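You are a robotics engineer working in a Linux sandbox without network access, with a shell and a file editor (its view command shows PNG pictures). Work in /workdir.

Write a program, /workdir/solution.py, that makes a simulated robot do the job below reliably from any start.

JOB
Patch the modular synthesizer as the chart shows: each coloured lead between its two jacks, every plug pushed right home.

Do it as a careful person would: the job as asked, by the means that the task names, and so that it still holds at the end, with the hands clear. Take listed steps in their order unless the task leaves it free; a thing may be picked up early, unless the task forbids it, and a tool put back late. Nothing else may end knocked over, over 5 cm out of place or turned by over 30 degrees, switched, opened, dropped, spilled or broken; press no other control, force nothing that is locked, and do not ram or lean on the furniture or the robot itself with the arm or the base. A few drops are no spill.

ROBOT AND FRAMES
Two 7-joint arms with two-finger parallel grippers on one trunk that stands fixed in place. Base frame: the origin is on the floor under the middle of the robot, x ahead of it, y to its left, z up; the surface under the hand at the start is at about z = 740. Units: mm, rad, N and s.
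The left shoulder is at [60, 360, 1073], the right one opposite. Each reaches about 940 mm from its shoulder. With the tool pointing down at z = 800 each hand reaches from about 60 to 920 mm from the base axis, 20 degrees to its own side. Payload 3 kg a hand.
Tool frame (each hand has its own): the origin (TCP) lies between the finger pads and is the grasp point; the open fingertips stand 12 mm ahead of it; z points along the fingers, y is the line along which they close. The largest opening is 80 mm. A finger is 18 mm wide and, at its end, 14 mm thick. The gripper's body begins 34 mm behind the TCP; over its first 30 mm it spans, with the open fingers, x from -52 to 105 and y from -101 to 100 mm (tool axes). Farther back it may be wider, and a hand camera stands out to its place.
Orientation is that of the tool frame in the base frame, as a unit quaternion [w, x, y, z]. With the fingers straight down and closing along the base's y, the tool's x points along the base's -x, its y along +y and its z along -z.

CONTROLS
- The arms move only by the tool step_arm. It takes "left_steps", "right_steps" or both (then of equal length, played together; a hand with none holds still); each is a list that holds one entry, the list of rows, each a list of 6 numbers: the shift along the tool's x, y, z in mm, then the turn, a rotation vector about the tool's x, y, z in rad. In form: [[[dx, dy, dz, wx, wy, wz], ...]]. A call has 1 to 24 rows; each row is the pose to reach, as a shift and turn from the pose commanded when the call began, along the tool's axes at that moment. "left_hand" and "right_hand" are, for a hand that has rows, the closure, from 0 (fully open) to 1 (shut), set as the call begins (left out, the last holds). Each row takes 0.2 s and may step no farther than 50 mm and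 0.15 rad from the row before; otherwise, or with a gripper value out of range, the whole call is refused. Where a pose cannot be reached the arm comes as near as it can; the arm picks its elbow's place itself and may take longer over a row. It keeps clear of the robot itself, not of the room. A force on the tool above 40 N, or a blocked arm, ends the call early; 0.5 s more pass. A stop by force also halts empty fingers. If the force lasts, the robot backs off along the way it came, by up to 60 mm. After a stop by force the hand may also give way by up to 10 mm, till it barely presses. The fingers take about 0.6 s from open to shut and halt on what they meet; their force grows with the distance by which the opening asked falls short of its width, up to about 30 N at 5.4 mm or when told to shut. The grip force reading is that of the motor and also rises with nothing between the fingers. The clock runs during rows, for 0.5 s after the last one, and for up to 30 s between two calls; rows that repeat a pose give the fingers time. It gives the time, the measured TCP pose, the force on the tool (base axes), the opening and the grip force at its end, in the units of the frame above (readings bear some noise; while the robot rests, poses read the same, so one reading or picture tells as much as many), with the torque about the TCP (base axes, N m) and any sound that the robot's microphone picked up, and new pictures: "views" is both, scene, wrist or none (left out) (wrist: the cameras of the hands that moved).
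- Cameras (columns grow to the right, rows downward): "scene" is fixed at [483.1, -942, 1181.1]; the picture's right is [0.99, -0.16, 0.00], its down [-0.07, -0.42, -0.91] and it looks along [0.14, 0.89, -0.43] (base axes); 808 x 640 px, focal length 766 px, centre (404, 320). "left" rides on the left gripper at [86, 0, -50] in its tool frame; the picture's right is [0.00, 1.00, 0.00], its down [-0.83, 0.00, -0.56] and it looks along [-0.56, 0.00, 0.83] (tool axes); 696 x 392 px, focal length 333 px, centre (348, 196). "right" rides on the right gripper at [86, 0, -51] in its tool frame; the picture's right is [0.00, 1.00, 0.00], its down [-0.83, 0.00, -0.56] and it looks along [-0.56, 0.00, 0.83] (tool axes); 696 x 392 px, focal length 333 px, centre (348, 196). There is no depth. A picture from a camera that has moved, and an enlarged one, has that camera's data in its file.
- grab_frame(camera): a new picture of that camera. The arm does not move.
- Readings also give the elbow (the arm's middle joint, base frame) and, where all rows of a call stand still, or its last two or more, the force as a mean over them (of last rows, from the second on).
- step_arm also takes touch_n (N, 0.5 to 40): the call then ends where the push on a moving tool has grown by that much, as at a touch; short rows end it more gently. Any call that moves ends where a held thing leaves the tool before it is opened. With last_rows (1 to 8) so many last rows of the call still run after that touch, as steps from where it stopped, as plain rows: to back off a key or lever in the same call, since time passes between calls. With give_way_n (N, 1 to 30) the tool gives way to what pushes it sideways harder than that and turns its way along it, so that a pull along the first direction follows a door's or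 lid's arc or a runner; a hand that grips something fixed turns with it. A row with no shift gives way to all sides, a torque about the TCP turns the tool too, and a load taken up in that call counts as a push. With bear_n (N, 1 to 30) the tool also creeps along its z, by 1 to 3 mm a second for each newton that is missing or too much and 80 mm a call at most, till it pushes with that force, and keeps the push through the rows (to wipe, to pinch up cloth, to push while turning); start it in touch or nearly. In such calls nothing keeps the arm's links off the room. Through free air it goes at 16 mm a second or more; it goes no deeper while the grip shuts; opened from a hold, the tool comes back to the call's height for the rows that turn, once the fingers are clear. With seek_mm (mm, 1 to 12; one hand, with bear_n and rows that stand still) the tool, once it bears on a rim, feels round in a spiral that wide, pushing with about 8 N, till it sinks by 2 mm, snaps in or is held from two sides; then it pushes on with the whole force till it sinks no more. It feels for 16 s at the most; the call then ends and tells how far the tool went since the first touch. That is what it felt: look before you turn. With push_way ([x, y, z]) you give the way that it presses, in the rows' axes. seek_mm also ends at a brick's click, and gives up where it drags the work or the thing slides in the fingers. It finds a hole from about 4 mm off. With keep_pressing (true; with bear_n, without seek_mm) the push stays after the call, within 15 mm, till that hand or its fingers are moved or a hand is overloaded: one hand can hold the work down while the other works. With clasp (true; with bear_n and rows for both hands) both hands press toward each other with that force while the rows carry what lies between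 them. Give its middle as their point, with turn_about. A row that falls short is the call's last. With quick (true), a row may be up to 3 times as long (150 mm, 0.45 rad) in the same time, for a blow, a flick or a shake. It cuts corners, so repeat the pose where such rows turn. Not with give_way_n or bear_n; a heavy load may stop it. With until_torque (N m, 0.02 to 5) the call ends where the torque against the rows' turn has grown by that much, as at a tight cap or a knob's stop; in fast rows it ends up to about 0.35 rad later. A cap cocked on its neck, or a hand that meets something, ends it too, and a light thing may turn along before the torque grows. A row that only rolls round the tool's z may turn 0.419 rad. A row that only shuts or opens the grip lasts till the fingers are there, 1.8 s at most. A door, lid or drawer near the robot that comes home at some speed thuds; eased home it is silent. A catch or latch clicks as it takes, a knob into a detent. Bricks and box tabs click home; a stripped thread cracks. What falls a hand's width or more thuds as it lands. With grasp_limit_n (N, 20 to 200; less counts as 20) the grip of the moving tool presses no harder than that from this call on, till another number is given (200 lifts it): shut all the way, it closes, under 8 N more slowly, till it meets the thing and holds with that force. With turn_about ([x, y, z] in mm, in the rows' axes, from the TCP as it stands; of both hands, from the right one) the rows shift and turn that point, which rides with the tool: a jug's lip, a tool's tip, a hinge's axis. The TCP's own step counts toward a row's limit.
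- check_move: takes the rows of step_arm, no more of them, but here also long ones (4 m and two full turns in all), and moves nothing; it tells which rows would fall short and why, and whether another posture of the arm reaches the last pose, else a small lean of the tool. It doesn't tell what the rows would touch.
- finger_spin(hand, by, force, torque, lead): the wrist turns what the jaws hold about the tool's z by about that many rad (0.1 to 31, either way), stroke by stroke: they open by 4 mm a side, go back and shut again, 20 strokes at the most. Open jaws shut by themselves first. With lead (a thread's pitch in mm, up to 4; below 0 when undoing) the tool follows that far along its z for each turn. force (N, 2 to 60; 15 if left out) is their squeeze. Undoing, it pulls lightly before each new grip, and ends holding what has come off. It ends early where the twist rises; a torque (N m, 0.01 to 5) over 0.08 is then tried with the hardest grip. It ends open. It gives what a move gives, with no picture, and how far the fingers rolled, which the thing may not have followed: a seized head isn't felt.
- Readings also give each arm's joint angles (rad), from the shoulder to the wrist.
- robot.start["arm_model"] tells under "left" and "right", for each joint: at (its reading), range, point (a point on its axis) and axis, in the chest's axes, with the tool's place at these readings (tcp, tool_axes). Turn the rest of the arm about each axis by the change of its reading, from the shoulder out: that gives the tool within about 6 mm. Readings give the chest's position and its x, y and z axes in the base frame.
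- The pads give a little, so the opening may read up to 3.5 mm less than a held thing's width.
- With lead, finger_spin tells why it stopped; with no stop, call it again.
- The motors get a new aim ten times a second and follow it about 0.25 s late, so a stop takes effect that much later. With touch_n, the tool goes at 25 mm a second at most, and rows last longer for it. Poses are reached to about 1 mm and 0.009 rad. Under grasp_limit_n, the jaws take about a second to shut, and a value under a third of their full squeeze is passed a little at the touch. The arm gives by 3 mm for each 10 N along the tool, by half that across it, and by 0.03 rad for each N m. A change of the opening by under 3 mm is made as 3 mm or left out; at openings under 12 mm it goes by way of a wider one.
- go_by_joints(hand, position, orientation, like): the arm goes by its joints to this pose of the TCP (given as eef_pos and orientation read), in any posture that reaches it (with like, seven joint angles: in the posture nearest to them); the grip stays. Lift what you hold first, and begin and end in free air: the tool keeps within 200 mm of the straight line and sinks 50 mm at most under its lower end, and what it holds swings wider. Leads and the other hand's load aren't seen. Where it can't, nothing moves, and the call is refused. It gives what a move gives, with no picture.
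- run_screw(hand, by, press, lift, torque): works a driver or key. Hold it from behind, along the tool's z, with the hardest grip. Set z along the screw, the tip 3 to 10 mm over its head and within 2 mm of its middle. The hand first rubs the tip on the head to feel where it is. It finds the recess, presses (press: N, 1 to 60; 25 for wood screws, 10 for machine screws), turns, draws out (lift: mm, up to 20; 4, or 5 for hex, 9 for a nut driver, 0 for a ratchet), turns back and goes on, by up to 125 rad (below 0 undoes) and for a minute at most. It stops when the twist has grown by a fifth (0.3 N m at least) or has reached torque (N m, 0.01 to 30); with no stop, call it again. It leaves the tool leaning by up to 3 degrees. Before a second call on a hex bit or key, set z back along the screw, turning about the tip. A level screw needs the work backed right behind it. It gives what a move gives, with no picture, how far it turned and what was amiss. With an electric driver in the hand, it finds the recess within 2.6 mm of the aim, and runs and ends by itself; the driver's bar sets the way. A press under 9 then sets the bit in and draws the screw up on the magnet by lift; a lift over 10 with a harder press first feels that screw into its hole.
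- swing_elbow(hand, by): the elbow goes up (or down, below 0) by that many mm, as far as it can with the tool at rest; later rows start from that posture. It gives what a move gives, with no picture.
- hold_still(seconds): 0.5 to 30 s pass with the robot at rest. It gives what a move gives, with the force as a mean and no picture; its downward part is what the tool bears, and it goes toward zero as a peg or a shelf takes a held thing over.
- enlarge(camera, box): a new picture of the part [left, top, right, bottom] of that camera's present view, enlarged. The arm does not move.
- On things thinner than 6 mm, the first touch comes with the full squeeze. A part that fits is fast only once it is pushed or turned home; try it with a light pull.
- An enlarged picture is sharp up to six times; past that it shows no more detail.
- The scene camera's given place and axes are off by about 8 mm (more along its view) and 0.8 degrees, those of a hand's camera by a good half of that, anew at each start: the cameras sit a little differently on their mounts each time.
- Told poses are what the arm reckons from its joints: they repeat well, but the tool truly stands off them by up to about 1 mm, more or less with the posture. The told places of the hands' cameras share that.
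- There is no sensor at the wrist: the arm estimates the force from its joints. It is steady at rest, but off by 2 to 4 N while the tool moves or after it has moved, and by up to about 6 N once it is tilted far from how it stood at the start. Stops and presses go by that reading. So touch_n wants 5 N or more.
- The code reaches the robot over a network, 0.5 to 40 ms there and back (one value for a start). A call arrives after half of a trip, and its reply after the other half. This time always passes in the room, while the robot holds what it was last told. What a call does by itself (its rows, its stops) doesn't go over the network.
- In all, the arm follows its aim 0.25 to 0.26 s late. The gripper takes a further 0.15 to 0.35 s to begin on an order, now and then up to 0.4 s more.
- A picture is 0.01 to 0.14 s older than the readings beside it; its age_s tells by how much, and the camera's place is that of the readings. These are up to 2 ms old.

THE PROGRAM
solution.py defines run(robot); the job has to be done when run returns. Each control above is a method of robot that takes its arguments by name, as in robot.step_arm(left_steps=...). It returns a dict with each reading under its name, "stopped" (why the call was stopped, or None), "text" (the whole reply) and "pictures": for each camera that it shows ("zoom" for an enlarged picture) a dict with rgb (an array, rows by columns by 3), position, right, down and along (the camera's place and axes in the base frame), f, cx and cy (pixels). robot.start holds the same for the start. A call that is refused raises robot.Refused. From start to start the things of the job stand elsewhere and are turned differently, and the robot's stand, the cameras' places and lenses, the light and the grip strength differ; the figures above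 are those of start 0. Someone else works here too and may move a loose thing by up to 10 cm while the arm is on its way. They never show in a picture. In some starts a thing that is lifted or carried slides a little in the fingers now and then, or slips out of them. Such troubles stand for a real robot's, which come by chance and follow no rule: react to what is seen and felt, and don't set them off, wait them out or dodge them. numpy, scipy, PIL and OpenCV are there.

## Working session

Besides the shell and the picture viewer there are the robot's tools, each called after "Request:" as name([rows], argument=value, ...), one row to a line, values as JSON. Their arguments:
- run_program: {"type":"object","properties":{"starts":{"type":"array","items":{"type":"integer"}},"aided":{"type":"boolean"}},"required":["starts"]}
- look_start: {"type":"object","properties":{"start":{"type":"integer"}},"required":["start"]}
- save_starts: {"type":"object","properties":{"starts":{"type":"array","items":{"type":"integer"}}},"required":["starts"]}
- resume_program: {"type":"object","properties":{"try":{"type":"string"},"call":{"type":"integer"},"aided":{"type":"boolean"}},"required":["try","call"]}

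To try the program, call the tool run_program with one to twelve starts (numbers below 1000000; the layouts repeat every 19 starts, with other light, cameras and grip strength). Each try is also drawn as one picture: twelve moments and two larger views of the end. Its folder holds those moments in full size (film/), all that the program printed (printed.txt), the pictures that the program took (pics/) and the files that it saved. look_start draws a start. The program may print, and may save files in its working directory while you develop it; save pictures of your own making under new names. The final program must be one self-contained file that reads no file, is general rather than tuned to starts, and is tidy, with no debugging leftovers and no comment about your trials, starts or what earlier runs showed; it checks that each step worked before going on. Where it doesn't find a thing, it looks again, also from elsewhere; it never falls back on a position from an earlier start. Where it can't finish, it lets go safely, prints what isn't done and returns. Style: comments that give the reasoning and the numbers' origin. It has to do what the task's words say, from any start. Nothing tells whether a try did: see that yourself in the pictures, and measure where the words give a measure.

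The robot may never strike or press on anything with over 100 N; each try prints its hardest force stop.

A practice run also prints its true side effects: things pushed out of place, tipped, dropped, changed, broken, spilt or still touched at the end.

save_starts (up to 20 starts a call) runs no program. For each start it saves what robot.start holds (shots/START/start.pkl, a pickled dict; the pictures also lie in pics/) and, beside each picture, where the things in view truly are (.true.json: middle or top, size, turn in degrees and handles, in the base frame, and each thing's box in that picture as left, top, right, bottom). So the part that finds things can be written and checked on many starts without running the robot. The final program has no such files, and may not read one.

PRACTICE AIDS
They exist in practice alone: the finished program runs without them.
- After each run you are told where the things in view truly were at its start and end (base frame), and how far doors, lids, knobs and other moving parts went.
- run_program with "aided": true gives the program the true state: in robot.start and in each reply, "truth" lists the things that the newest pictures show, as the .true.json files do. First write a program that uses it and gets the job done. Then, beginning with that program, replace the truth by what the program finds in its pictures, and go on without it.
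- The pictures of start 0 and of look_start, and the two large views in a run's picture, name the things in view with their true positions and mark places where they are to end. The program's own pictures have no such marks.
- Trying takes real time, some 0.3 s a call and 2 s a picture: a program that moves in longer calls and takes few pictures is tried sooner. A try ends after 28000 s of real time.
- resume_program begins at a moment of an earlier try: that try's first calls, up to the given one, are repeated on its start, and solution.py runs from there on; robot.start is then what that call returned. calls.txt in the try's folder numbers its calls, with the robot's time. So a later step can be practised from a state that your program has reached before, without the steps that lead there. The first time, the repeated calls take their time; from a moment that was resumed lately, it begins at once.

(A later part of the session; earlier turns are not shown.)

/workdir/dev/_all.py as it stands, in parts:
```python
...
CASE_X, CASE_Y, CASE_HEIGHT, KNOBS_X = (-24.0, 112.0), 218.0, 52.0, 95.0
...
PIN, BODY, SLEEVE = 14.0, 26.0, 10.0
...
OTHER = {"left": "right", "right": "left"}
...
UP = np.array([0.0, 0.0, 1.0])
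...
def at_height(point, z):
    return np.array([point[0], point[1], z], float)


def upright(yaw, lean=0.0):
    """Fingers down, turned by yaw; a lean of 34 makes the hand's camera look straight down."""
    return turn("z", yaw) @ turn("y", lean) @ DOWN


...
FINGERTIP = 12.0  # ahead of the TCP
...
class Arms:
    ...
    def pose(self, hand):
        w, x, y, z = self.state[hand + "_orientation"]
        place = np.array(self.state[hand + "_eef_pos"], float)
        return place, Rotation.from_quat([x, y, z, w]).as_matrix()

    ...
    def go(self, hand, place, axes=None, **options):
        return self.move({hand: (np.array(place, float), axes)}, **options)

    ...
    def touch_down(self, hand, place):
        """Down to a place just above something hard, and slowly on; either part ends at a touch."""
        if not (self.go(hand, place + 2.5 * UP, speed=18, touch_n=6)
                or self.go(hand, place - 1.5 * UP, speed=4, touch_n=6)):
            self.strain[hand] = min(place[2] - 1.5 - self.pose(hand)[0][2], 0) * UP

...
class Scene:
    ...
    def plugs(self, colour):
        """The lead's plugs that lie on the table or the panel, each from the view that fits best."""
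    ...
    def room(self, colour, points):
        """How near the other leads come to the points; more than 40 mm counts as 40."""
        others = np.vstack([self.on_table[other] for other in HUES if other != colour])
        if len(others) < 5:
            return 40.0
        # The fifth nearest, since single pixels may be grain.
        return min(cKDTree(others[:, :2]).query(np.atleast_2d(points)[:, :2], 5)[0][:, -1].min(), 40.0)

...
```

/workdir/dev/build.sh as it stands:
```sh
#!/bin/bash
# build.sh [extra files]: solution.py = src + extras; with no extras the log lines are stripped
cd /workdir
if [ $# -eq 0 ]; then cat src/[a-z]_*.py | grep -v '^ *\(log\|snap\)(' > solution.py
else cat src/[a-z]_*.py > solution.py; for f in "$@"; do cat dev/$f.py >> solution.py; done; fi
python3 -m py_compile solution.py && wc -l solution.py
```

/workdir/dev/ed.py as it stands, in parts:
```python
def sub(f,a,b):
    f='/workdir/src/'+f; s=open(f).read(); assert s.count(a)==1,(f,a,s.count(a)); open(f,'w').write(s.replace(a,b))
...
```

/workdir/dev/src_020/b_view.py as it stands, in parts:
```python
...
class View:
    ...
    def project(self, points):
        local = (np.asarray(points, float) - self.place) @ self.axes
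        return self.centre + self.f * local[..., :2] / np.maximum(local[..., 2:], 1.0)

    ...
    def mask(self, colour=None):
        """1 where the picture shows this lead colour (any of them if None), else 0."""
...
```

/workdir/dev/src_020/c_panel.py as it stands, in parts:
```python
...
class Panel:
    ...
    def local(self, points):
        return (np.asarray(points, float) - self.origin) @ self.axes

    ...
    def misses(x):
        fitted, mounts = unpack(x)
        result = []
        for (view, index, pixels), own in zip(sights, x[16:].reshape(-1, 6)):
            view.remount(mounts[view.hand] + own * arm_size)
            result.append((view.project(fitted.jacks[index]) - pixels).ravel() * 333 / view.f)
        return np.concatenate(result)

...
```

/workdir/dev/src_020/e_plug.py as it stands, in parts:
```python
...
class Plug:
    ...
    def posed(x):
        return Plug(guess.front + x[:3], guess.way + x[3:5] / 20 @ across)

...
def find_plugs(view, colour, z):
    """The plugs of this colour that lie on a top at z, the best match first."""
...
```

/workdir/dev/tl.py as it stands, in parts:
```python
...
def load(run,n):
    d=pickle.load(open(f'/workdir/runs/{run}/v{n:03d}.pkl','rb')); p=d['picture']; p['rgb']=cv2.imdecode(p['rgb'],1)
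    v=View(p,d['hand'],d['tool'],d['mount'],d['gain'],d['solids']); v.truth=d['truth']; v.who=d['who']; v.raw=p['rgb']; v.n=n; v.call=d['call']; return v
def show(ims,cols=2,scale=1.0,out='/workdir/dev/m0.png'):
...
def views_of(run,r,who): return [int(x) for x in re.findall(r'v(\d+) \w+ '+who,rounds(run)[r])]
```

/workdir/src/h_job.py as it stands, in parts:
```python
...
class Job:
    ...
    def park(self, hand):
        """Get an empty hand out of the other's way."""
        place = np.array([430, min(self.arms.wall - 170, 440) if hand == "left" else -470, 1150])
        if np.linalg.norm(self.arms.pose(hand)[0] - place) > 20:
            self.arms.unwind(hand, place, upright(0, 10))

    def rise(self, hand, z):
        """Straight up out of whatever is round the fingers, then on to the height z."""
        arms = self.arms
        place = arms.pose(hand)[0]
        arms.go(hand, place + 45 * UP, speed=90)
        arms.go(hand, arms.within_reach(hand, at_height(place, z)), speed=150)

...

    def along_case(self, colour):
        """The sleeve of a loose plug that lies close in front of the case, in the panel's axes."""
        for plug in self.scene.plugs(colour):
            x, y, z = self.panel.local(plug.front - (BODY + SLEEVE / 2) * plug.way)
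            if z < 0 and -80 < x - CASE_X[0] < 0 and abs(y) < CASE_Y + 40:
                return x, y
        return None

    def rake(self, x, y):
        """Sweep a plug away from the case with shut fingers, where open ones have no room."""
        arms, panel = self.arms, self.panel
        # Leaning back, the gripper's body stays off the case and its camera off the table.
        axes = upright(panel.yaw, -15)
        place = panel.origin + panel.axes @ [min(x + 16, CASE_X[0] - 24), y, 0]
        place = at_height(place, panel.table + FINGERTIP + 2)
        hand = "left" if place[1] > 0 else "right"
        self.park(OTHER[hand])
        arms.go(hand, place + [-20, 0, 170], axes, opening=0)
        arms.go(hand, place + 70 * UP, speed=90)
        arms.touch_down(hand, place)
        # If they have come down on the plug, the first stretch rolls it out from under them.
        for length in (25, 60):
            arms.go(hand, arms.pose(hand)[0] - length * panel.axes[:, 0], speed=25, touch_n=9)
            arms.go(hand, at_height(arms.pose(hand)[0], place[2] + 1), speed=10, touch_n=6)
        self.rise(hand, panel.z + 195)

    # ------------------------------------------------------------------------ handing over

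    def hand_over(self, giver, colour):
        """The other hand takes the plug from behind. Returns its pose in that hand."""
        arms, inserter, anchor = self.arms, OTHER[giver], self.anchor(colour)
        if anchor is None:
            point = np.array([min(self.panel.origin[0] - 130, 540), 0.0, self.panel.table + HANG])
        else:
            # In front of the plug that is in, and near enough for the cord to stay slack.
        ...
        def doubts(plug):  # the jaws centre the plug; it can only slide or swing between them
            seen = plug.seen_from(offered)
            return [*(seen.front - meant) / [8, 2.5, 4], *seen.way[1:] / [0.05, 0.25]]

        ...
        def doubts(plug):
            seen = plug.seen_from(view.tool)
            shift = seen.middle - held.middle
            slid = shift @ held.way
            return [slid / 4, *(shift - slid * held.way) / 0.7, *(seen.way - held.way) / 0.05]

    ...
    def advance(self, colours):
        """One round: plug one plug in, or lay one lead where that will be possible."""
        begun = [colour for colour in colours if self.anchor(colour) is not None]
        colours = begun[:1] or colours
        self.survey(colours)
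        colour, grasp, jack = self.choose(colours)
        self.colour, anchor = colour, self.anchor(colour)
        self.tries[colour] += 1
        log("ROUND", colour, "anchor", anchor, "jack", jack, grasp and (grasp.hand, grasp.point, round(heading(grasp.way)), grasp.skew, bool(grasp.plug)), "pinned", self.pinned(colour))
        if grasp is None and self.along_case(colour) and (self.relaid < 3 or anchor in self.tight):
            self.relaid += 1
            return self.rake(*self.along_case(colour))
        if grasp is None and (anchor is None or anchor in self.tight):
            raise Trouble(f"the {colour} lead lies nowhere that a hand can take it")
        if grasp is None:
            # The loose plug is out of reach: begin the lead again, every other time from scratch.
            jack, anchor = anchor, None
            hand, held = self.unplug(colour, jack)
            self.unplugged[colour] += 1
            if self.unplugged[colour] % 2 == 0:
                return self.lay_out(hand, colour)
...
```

View /workdir/dev/m0.png

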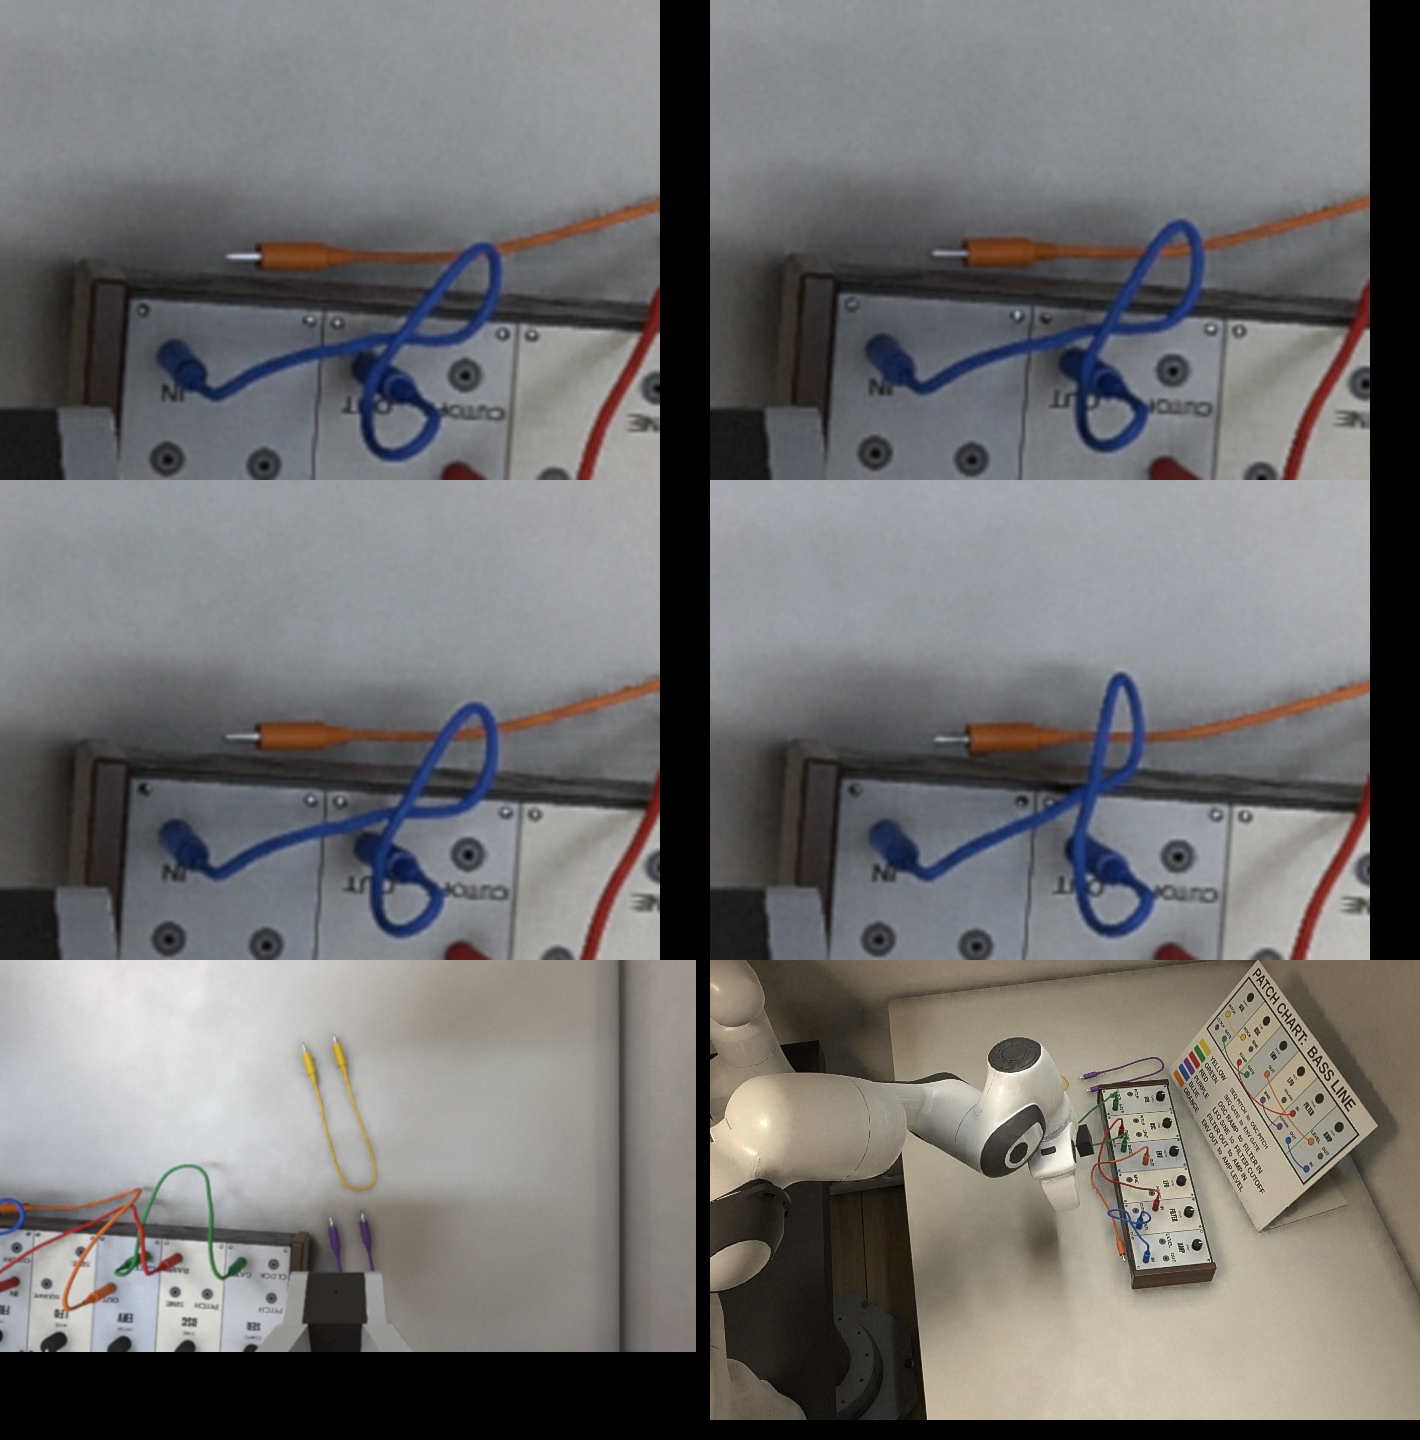

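```bash
cd /workdir; cat src/b_view.py src/e_plug.py; cd dev; cat > t22.py <<'E'
from tl import *
v=load('021_start29',6)
m=v.mask('orange')
u=v.project(np.array([688.6,356.2,745.]));print(u)
x,y=int(u[0]),int(u[1])
print(v.rgb[y-2:y+3,x].round(), v.gain if hasattr(v,'gain') else '')
for p in find_plugs(v,'orange',740): print(p.front,p.way,p.match)
show([np.clip(v.rgb,0,255),np.dstack([m*255]*3)],2,1.0)
E
python3 t22.py
```

```text
# ---------------------------------------------------------------------------- pictures

class View:
    """A picture of a hand's camera, with the camera's place corrected by its mounting error."""

    def __init__(self, picture, hand, tool, mount, gain, solids=()):
        self.rgb = np.asarray(picture["rgb"]).astype(np.float32) / np.float32(gain)
        self.f = picture["f"]
        self.centre = np.array([picture["cx"], picture["cy"]]) - 0.5  # in array indices
        self.told_place = np.array(picture["position"], float)
        self.told_axes = np.array([picture[k] for k in ("right", "down", "along")], float).T
        self.hand, self.tool, self.solids = hand, tool, solids
        self.remount(mount)
        self._colours = None

    def remount(self, mount):
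        """mount: the camera's shift (mm) and turn (rad) from its told place, in tool axes."""
        axes = self.tool[1]
        self.place = self.told_place + axes @ mount[:3]
        self.axes = from_rotvec(axes @ mount[3:]) @ self.told_axes

    def project(self, points):
        local = (np.asarray(points, float) - self.place) @ self.axes
        return self.centre + self.f * local[..., :2] / np.maximum(local[..., 2:], 1.0)

    def ray(self, pixels):
        local = (np.asarray(pixels, float) - self.centre) / self.f
        return np.concatenate([local, np.ones_like(local[..., :1])], -1) @ self.axes.T

    def on_plane(self, pixels, z):
        ray = self.ray(pixels)
        return self.place + ray * (z - self.place[2]) / np.minimum(ray[..., 2:], -1e-3)

    def inside(self, points, margin=0):
        pixels = self.project(points)
        return np.all((pixels >= margin) & (pixels < np.array(self.rgb.shape[1::-1]) - margin), -1)

    def shows(self, points):
        """Which points are in the picture and not behind one of the solids (the hands)."""
        shown = self.inside(points, 3)
        for place, axes, low, high in self.solids:
            eye = (self.place - place) @ axes
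            way = (points - place) @ axes - eye
            way = np.where(np.abs(way) < 1e-6, 1e-6, way)
            near, far = np.sort([(low - eye) / way, (high - eye) / way], axis=0)
            shown &= np.maximum(near.max(-1), 0.1) > np.minimum(far.min(-1), 1.0)
        return shown

    def sample(self, image, points, outside=0.0):
        """The values of an image of this view at the points' pixels."""
        pixels = np.clip(self.project(points), -9, 9999).astype(np.float32)
        rows = pixels if pixels.ndim == 3 else pixels.reshape(-1, 1, 2)
        values = cv2.remap(image, rows, None, cv2.INTER_LINEAR, borderValue=float(outside))
        return values.reshape(pixels.shape[:-1])

    def brightness(self):
        return np.log(self.rgb.mean(2) + 8.0)

    def mask(self, colour=None):
        """1 where the picture shows this lead colour (any of them if None), else 0."""
        if self._colours is None:
            rgb = cv2.GaussianBlur(self.rgb, (0, 0), 0.6)
            hue = cv2.cvtColor(rgb, cv2.COLOR_RGB2HSV)[..., 0]
            off = np.abs(wrap(hue[..., None] - np.float32(list(HUES.values()))))
            # Leads are 0.5 to 0.85 saturated; half of that marks their edge. The 12 keeps the
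            # grain of dark parts from passing as colour.
            strength = np.ptp(rgb, axis=2) / (rgb.max(2) + 12.0)
            needed = np.float32([0.42, 0.45, 0.42, 0.27, 0.33, 0.25])[off.argmin(2)]
            self._colours = np.where((strength > needed) & (off.min(2) < 25), off.argmin(2), -1)
        if colour is None:
            return np.float32(self._colours >= 0)
        return np.float32(self._colours == list(HUES).index(colour))


def white_balance(rgb):
    """Table and panel fill most of a picture from above, and they are nearly grey."""
    pixels = np.asarray(rgb, float).reshape(-1, 3)
    pixels = pixels[pixels.mean(1) >= np.median(pixels.mean(1))]
    return np.median(pixels / np.maximum(pixels.mean(1, keepdims=True), 1.0), axis=0)


def grid(x_range, y_range, z, step=1.0):
    x, y = np.meshgrid(np.arange(*x_range, step), np.arange(*y_range, step), indexing="ij")
    return np.stack([x, y, np.full_like(x, z, float)], -1)


def circle(count):
    angles = np.arange(count) * 2 * np.pi / count
    return np.stack([np.cos(angles), np.sin(angles), np.zeros(count)], -1)


# ---------------------------------------------------------------------------- plugs

class Plug:
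    """A plug's pose: the middle of its body's front face and the way its pin points."""

    def __init__(self, front, way, match=1.0):
        self.front, self.way, self.match = np.array(front, float), unit(way), match

    @property
    def tip(self):
        return self.front + PIN * self.way

    @property
    def middle(self):
        return self.front - BODY / 2 * self.way

    def seen_from(self, tool):
        return Plug((self.front - tool[0]) @ tool[1], self.way @ tool[1], self.match)

    def carried_by(self, tool):
        return Plug(tool[0] + tool[1] @ self.front, tool[1] @ self.way, self.match)


def outline(eye, plug):
    """Points on a plug's coloured outline as seen from eye, and their outward normals.

    The pin is bare metal and hardly shows against table or panel, so it is left out.
    """
    sight = unit(plug.middle - eye)
    side = unit(np.cross(plug.way, sight))
    ahead = unit(plug.way - (plug.way @ sight) * sight)
    rim = np.cross(plug.way, side)
    rim *= np.sign(rim @ ahead + 1e-9)
    slant = abs(plug.way @ sight)
    rings = [(back, BODY_RADIUS) for back in np.arange(1.5, BODY - 1, 1.5)]
    hidden = 1.5 + 4.0 * slant / np.sqrt(1.001 - slant ** 2)  # of the sleeve, by the body's edge
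    rings += [(BODY + back, 3.7 - 0.13 * back) for back in np.arange(hidden, SLEEVE - 0.9, 1.5)]
    points = [plug.front - back * plug.way + sign * radius * side
              for back, radius in rings for sign in (-1, 1)]
    normals = [sign * side for _ in rings for sign in (-1, 1)]
    for share in (0.1, 0.3, 0.45, 0.55, 0.65, 0.75, 0.82):
        rest = np.sqrt(1 - share ** 2)
        for sign in (-1, 1):
            spoke = BODY_RADIUS * (sign * share * side + rest * rim)
            normal = unit(sign * share * slant * side + rest * ahead)
            if share > 0.4 or plug.way @ sight > 0:  # else the pin is in front of the rim
                points.append(plug.front + spoke)
                normals.append(normal)
            if share > 0.7:  # the shoulder, beside the sleeve
                points.append(plug.front - BODY * plug.way - spoke)
                normals.append(-normal)
    return np.array(points), np.array(normals)


def find_edges(view, colour, points, normals, reach):
    """How far along each normal (mm) the colour ends, nearest to the point; NaN if it doesn't."""
    pixel = np.linalg.norm(points[0] - view.place) / view.f
    step = pixel / 2
    offsets = np.arange(-np.ceil(reach / step) - 8, np.ceil(reach / step) + 9) * step
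    lines = points[:, None] + normals[:, None] * offsets[:, None]
    inside = cv2.blur(view.sample(view.mask(colour), lines), (5, 1))
    ends = (inside[:, :-1] >= 0.5) & (inside[:, 1:] < 0.5) & (np.abs(offsets[1:]) <= reach + pixel)
    end = np.where(ends, np.abs(offsets[1:]), np.inf).argmin(1)
    # The mask's border moves with blur and shade; the steepest change beside it does not.
    channels = [view.sample(np.ascontiguousarray(view.rgb[..., k]), lines) for k in range(3)]
    change = cv2.GaussianBlur(np.linalg.norm(np.diff(channels, axis=2), axis=0), (7, 1), 1.5)
    beside = np.abs(np.arange(change.shape[1]) - end[:, None]) <= 3
    weight = np.where(beside, change, 0) ** 4 + beside * 1e-9
    found = weight @ (offsets[1:] - step / 2) / weight.sum(1)
    return np.where(ends.any(1), found, np.nan)


def fit_plug(views, colour, guess, doubts, reach=4.0):
    """Fit a plug to its outline in the views, starting from guess.

    doubts(plug) gives what else is known about it, as errors in standard deviations. The result's
    match is the share of the outline in sight that lies on an edge of the colour.
    """
    across = np.linalg.svd(guess.way[None])[2][1:]

    def posed(x):
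        return Plug(guess.front + x[:3], guess.way + x[3:5] / 20 @ across)

    x, match = np.zeros(5), 0.0
    for reach in (reach, reach, reach / 2, reach / 2, 1.0, 0.7):
        plug, edges, in_sight = posed(x), [], 0
        for view in views:
            points, normals = outline(view.place, plug)
            shown = view.shows(points + normals)
            in_sight += shown.sum()
            offsets = find_edges(view, colour, points, normals, reach)
            used = shown & np.isfinite(offsets)
            arms = points[used] - plug.front
            edges.append((arms, normals[used], offsets[used]))
        arms, normals, offsets = (np.concatenate(part) for part in zip(*edges))
        if len(offsets) < 8:
            return Plug(guess.front, guess.way, 0.0)

        def misses(x):
            moved = posed(x)
            swing = np.cross(plug.way, moved.way)
            shifts = moved.front - plug.front + np.cross(swing, arms)
            return (shifts * normals).sum(1) - offsets

        scale = max(reach / 3, 0.2)
        x = least_squares(lambda x: np.append(np.arctan(misses(x) / scale) * scale / 0.3,
                                              doubts(posed(x))), x).x
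        match = (np.abs(misses(x)) < 0.6).sum() / max(in_sight, 1)
    return Plug(posed(x).front, posed(x).way, match)


def lying_at(z):
    """What is known of a plug that lies on a top at z: it may have one end on a cord."""
    return lambda plug: [(plug.front[2] - z - BODY_RADIUS) / 1.5, plug.way[2] / 0.06]


def fit_standing(view, colour, jack):
    """The plug that stands in the jack at this place; only its height is open."""
    def doubts(plug):
        return [*(plug.front - jack) / [0.3, 0.3, 20.0], *plug.way[:2] / 0.03]

    return max((fit_plug([view], colour, Plug(jack + proud * UP, -UP), doubts, 3.0)
                for proud in (0, 4, 8)), key=lambda plug: plug.match)


def find_plugs(view, colour, z):
    """The plugs of this colour that lie on a top at z, the best match first."""
    corners = view.on_plane([[0, 0], [695, 0], [0, 391], [695, 391]], z)
    low, high = np.clip([corners.min(0), corners.max(0)], [200, -620, z], [1000, 620, z])
    if min(high[:2] - low[:2]) < 30:
        return []
    points = grid((low[0], high[0]), (low[1], high[1]), z + BODY_RADIUS)
    mask = view.mask(colour)
    thick = cv2.blur(view.sample(mask, points), (7, 7))
    count, labels = cv2.connectedComponents(np.uint8(thick > 0.85))
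    plugs = []
    for label in range(1, count):
        blob = points[labels == label]
        if not 8 < len(blob) < 900:
            continue
        shifts = grid((-9, 10), (-9, 10), 0, 1.5).reshape(-1, 1, 3)
        best = (0.0, None)
        for angle in range(0, 360, 8):
            plug = Plug(blob.mean(0) + BODY / 2 * level(angle), level(angle))
            edge, normals = outline(view.place, plug)
            cord = plug.front - np.arange(BODY, BODY + SLEEVE + 6, 2.0)[:, None] * plug.way
            step = (view.sample(mask, edge - 1.8 * normals + shifts)
                    * (1 - view.sample(mask, edge + 1.8 * normals + shifts))).mean(1)
            scores = step * (0.4 + 0.6 * view.sample(mask, cord + shifts).mean(1))
            if scores.max() > best[0]:
                best = (scores.max(), Plug(plug.front + shifts[scores.argmax(), 0], plug.way))
        if best[0] > 0.55:
            plug = fit_plug([view], colour, best[1], lying_at(z), 2.0)
            plugs.append(Plug(plug.front, plug.way, best[0]))
    return sorted(plugs, key=lambda plug: -plug.match)


def locate_plug(views, colour, expected, floor):
    """The plug that is about where expected, from two views side by side; None if there is none.

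    Mostly it lies flat on the floor, but a curled cord can tip it or hold it up in the air.
    """
    def anyhow(plug):
        return [(plug.front[2] - floor - BODY_RADIUS) / 20, plug.way[2] / 0.5]

    best = (0.45, None)
    for height, view in itertools.product((0, 12, 24, 36, 48), views):
        for guess in find_plugs(view, colour, floor + height):
            off = np.linalg.norm((guess.front - expected.front)[:2])
            if off > 20 + height or guess.way @ expected.way < 0.5:
                continue
            fits = [(0.0, fit_plug(views, colour, guess, lying_at(floor), 2.0))] if height == 0 else []
            fits += [(0.1, fit_plug(views, colour, Plug(guess.front, guess.way + slope * UP), anyhow))
                     for slope in (0, -0.35, 0.35, -0.8)]
            for handicap, plug in fits:
                if plug.front[2] > floor:
                    best = max(best, (plug.match - handicap - off / 200, plug), key=lambda fit: fit[0])
        if best[0] > 0.7:
            break
    return best[1]
[423.18 240.  ]
[[148. 143. 135.]
 [146. 142. 132.]
 [144. 139. 132.]
 [141. 136. 129.]
 [140. 135. 128.]] 
[791.32 -15.71 745.45] [-0.48  0.88 -0.02] 0.9871169
[ 697.52 -143.67  745.45] [ 0.03 -1.    0.  ] 0.7026716
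```

View /workdir/dev/m0.png

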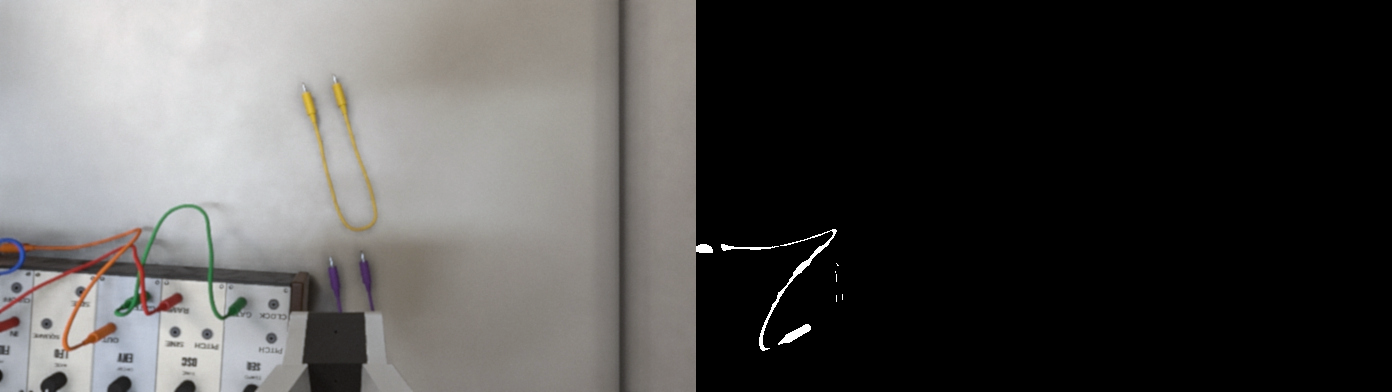

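```bash
cd /workdir/dev; cat > t22.py <<'E'
from tl import *
for n in (6,7):
    v=load('021_start29',n); print(n,v.place, v.rgb.shape)
    for p in find_plugs(v,'orange',740): print(p.front,p.way,p.match)
v=load('021_start29',7);m=v.mask('orange')
show([np.clip(v.rgb,0,255),np.dstack([m*255]*3),load('021_start29',8),load('021_start29',9)],2,1.0)
E
python3 t22.py; ls ../runs/021_start29/pics | head -20
```

```text
6 [ 634.98  263.55 1144.79] (392, 696, 3)
[791.32 -15.71 745.45] [-0.48  0.88 -0.02] 0.9871169
[ 697.52 -143.67  745.45] [ 0.03 -1.    0.  ] 0.7026716
7 [ 641.17 -259.03 1137.83] (392, 696, 3)
[ 693.82 -144.26  745.45] [ 0.02 -1.    0.  ] 0.95598495
[788.45  47.84 745.45] [-0.45 -0.89 -0.02] 0.94394
472_scene.json
472_scene.png
474_left.json
474_left.png
475_right.json
475_right.png
478_left.json
478_left.png
479_right.json
479_right.png
490_scene.json
490_scene.png
492_left.json
492_left.png
493_right.json
493_right.png
497_left.json
497_left.png
499_left.json
499_left.png
```

View /workdir/dev/m0.png

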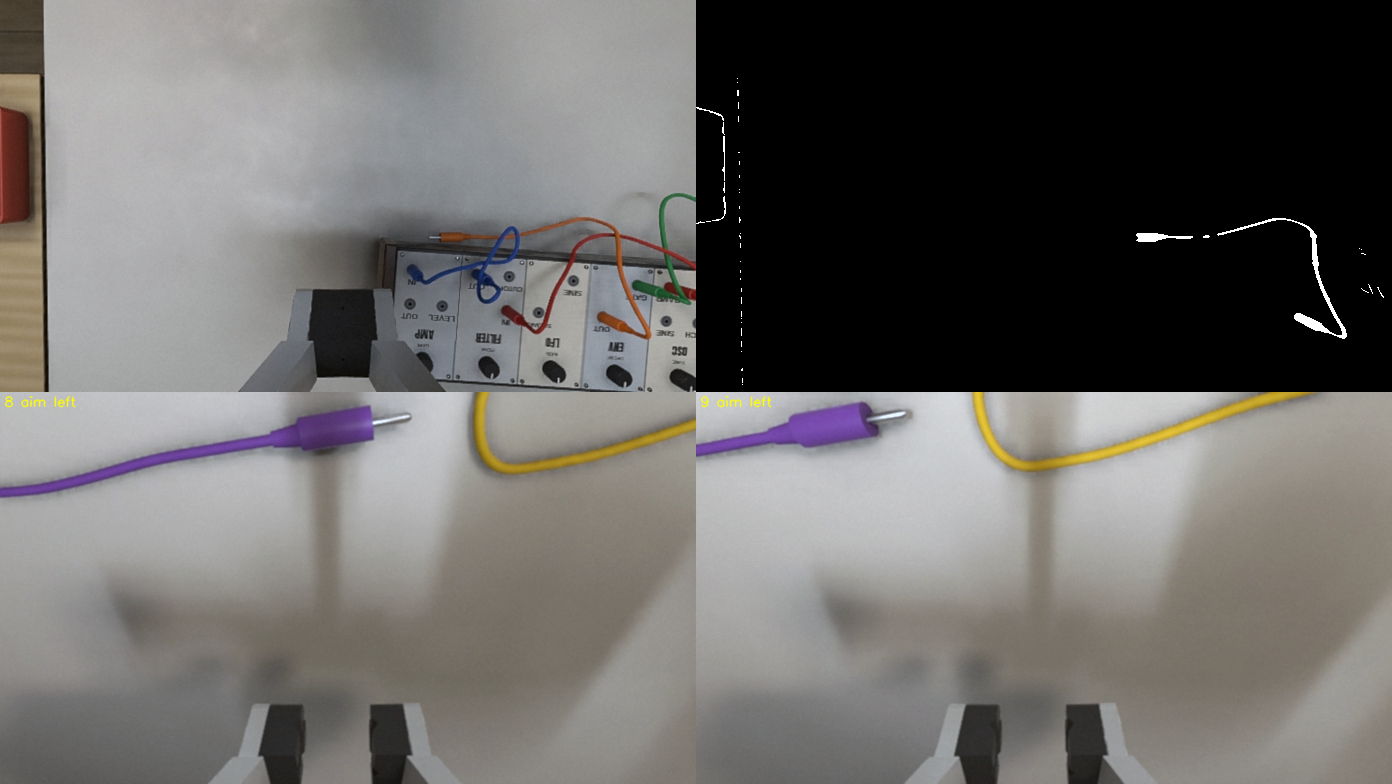

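```bash
cd /workdir/dev; cat ed.py; cat > ed7.py <<'E'
from ed import *
sub('e_plug.py','''        x = least_squares(lambda x: np.append(np.arctan(misses(x) / scale) * scale / 0.3,
                                              doubts(posed(x))), x).x
''','''        # The last term holds a plug whose ends are out of sight, and so could slide for ever.
        x = least_squares(lambda x: np.concatenate(
            [np.arctan(misses(x) / scale) * scale / 0.3, doubts(posed(x)), x / 30]), x).x
''')
s=open('/workdir/src/h_job.py').read()
a=s.index('    def along_case'); b=s.index('    # ------------------------------------------------------------------------ handing over')
s=s[:a]+'''    def along_case(self, colour):
        """The sleeve of a loose plug that lies close in front of the case, in the panel's axes."""
        for plug in self.scene.plugs(colour):
            x, y, z = sleeve = self.panel.local(plug.front - (BODY + SLEEVE / 2) * plug.way)
            if z < 0 and -80 < x - CASE_X[0] < 0 and abs(y) < CASE_Y + 40:
                return sleeve
        return None

    def rake(self, colour, sleeve):
        """Sweep a plug away from the case with shut fingers, where open ones have no room."""
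        arms, panel = self.arms, self.panel
        # They come down behind the nearest stretch of the lead that is 40 mm off the case.
        points = np.vstack([panel.local(self.scene.on_table[colour]), [sleeve] * 10])
        costs = np.linalg.norm(points - sleeve, axis=1) + 9 * np.maximum(points[:, 0] - CASE_X[0] + 40, 0)
        x, y, _ = np.median(points[np.argsort(costs)[:10]], axis=0)
        start, end = (at_height(panel.origin + panel.axes @ place, panel.table + FINGERTIP + 2)
                      for place in ([min(x + 20, CASE_X[0] - 24), y, 0], [CASE_X[0] - 115, sleeve[1], 0]))
        # Leaning back, the gripper's body stays off the case and its camera off the table.
        hand, axes = "left" if start[1] > 0 else "right", upright(panel.yaw, -15)
        self.park(OTHER[hand])
        arms.go(hand, start + [-20, 0, 170], axes, opening=0)
        arms.go(hand, start + 70 * UP, speed=90)
        arms.touch_down(hand, start)
        arms.go(hand, arms.pose(hand)[0] - 20 * panel.axes[:, 0], speed=25, touch_n=9)
        arms.go(hand, at_height(end, arms.pose(hand)[0][2] + 0.5), speed=25, touch_n=9)
        arms.go(hand, arms.pose(hand)[0] + [10, 0, 10], speed=40)
        self.rise(hand, panel.z + 195)

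'''+s[b:]
s=s.replace('''        if grasp is None and self.along_case(colour) and (self.relaid < 3 or anchor in self.tight):
            self.relaid += 1
            return self.rake(*self.along_case(colour))
''','''        sleeve = self.along_case(colour)
        if grasp is None and sleeve is not None and (self.relaid < 3 or anchor in self.tight):
            self.relaid += 1
            return self.rake(colour, sleeve)
''')
open('/workdir/src/h_job.py','w').write(s)
E
python3 ed7.py; grep -n "def local" -A4 ../src/c_panel.py; ./build.sh dbg x6 x7
```

```text
def sub(f,a,b):
    f='/workdir/src/'+f; s=open(f).read(); assert s.count(a)==1,(f,a,s.count(a)); open(f,'w').write(s.replace(a,b))
def between(f,a,b,new):
    f='/workdir/src/'+f; s=open(f).read(); assert s.count(a)==1,(a,s.count(a)); i=s.index(a); j=s.index(b,i) if b else len(s); open(f,'w').write(s[:i]+new+s[j:])
15:    def local(self, points):
16-        return (np.asarray(points, float) - self.origin) @ self.axes
17-
18-    def distance(self, points):
19-        """How far points are from the case, seen from above; below 0 inside it."""
1907 solution.py
```

Request:
resume_program(try="020_start29", call=423)

```text
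start 29: the program ran to its end; ended at 943 s after 106 calls; force stops 0; side effects: none; picture: runs/023_start29/film.png
truly, at the start (base frame, mm): blue patch lead middle [749.0, 421.0, 743.0]; blue plug middle [662.0, 471.0, 746.0], turned 71.0 degrees; blue plug middle [649.0, 436.0, 746.0], turned 71.0 degrees; yellow patch lead middle [613.0, 263.0, 743.0]; yellow plug middle [513.0, 254.0, 746.0], turned 106.0 degrees; yellow plug middle [524.0, 218.0, 746.0], turned 106.0 degrees; purple patch lead middle [825.0, 283.0, 743.0]; purple plug middle [725.0, 284.0, 746.0], turned 100.0 degrees; purple plug middle [731.0, 247.0, 746.0], turned 100.0 degrees; green patch lead middle [639.0, -207.0, 743.0]; green plug middle [541.0, -229.0, 746.0], turned 113.0 degrees; green plug middle [556.0, -263.0, 746.0], turned 113.0 degrees; orange patch lead middle [867.0, -380.0, 743.0]; orange plug middle [779.0, -334.0, 746.0], turned 73.0 degrees; orange plug middle [768.0, -370.0, 746.0], turned 73.0 degrees; red patch lead middle [770.0, -418.0, 743.0]
truly, at the end (base frame, mm): blue patch lead middle [710.0, -133.0, 811.0]; blue plug middle [728.0, -120.0, 803.0], turned -25.0 degrees; blue plug middle [724.0, -188.0, 803.0], turned -121.0 degrees; yellow patch lead middle [651.0, 131.0, 758.0]; yellow plug middle [559.0, 219.0, 746.0], turned 70.0 degrees; yellow plug middle [624.0, -6.0, 746.0], turned 165.0 degrees; purple patch lead middle [825.0, 283.0, 743.0]; purple plug middle [725.0, 284.0, 746.0], turned 100.0 degrees; purple plug middle [731.0, 247.0, 746.0], turned 100.0 degrees; green patch lead middle [705.0, 97.0, 805.0]; green plug middle [740.0, 49.0, 803.0], turned 109.0 degrees; green plug middle [747.0, 151.0, 803.0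], turned -59.0 degrees; orange patch lead middle [727.0, -68.0, 814.0]; orange plug middle [762.0, -157.0, 803.0], turned 168.0 degrees; orange plug middle [774.0, 13.0, 803.0], turned -84.0 degrees; red patch lead middle [722.0, 2.0, 815.0]
truly, parts that move: amplifier gain knob turns from 0 (shut) to 270 (open) degrees: 135 at the start, 135 to 135 on the way, 135 at the end; filter peak knob turns from 0 (shut) to 270 (open) degrees: 135 at the start, 135 to 135 on the way, 135 at the end; modulator rate knob turns from 0 (shut) to 270 (open) degrees: 135 at the start, 135 to 135 on the way, 135 at the end; envelope decay knob turns from 0 (shut) to 270 (open) degrees: 135 at the start, 135 to 135 on the way, 135 at the end; oscillator tune knob turns from 0 (shut) to 270 (open) degrees: 135 at the start, 135 to 135 on the way, 135 at the end
/workdir/runs/020_start29/state0423.pkl
seated 8
```

```bash
cd /workdir; ALL=1 python3 dev/sum.py 023_start29; ls runs/023_start29/*.jpg; cd dev; cat > t22.py <<'E'
from tl import *
R='023_start29'
ims=[load(R,views_of(R,r,'survey')[k]) for r in (1,2,3,4) for k in (1,)]
ims+=[load(R,views_of(R,4,'survey')[0])]
ims.append(cv2.imread(sorted(glob.glob(f'/workdir/runs/{R}/s*.jpg'))[-1])[100:500,50:746,::-1])
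show(ims,2,1.0)
E
python3 t22.py
```

```text
#### 023_start29
r1 c3 orange a7 j- - 
r2 c20 orange a7 j- - 
r3 c35 orange a7 j13 L 554 -159 745 -131 0 plug  [in F 5.45] ok
r4 c85 yellow a- j- L 514 256 745 -164 0 plug 
END seated [1, 5, 6, 7, 10, 12, 13, 15] real 490 s
runs/023_start29/s0020_rake.jpg
runs/023_start29/s0035_rake.jpg
runs/023_start29/s0085_insert.jpg
```

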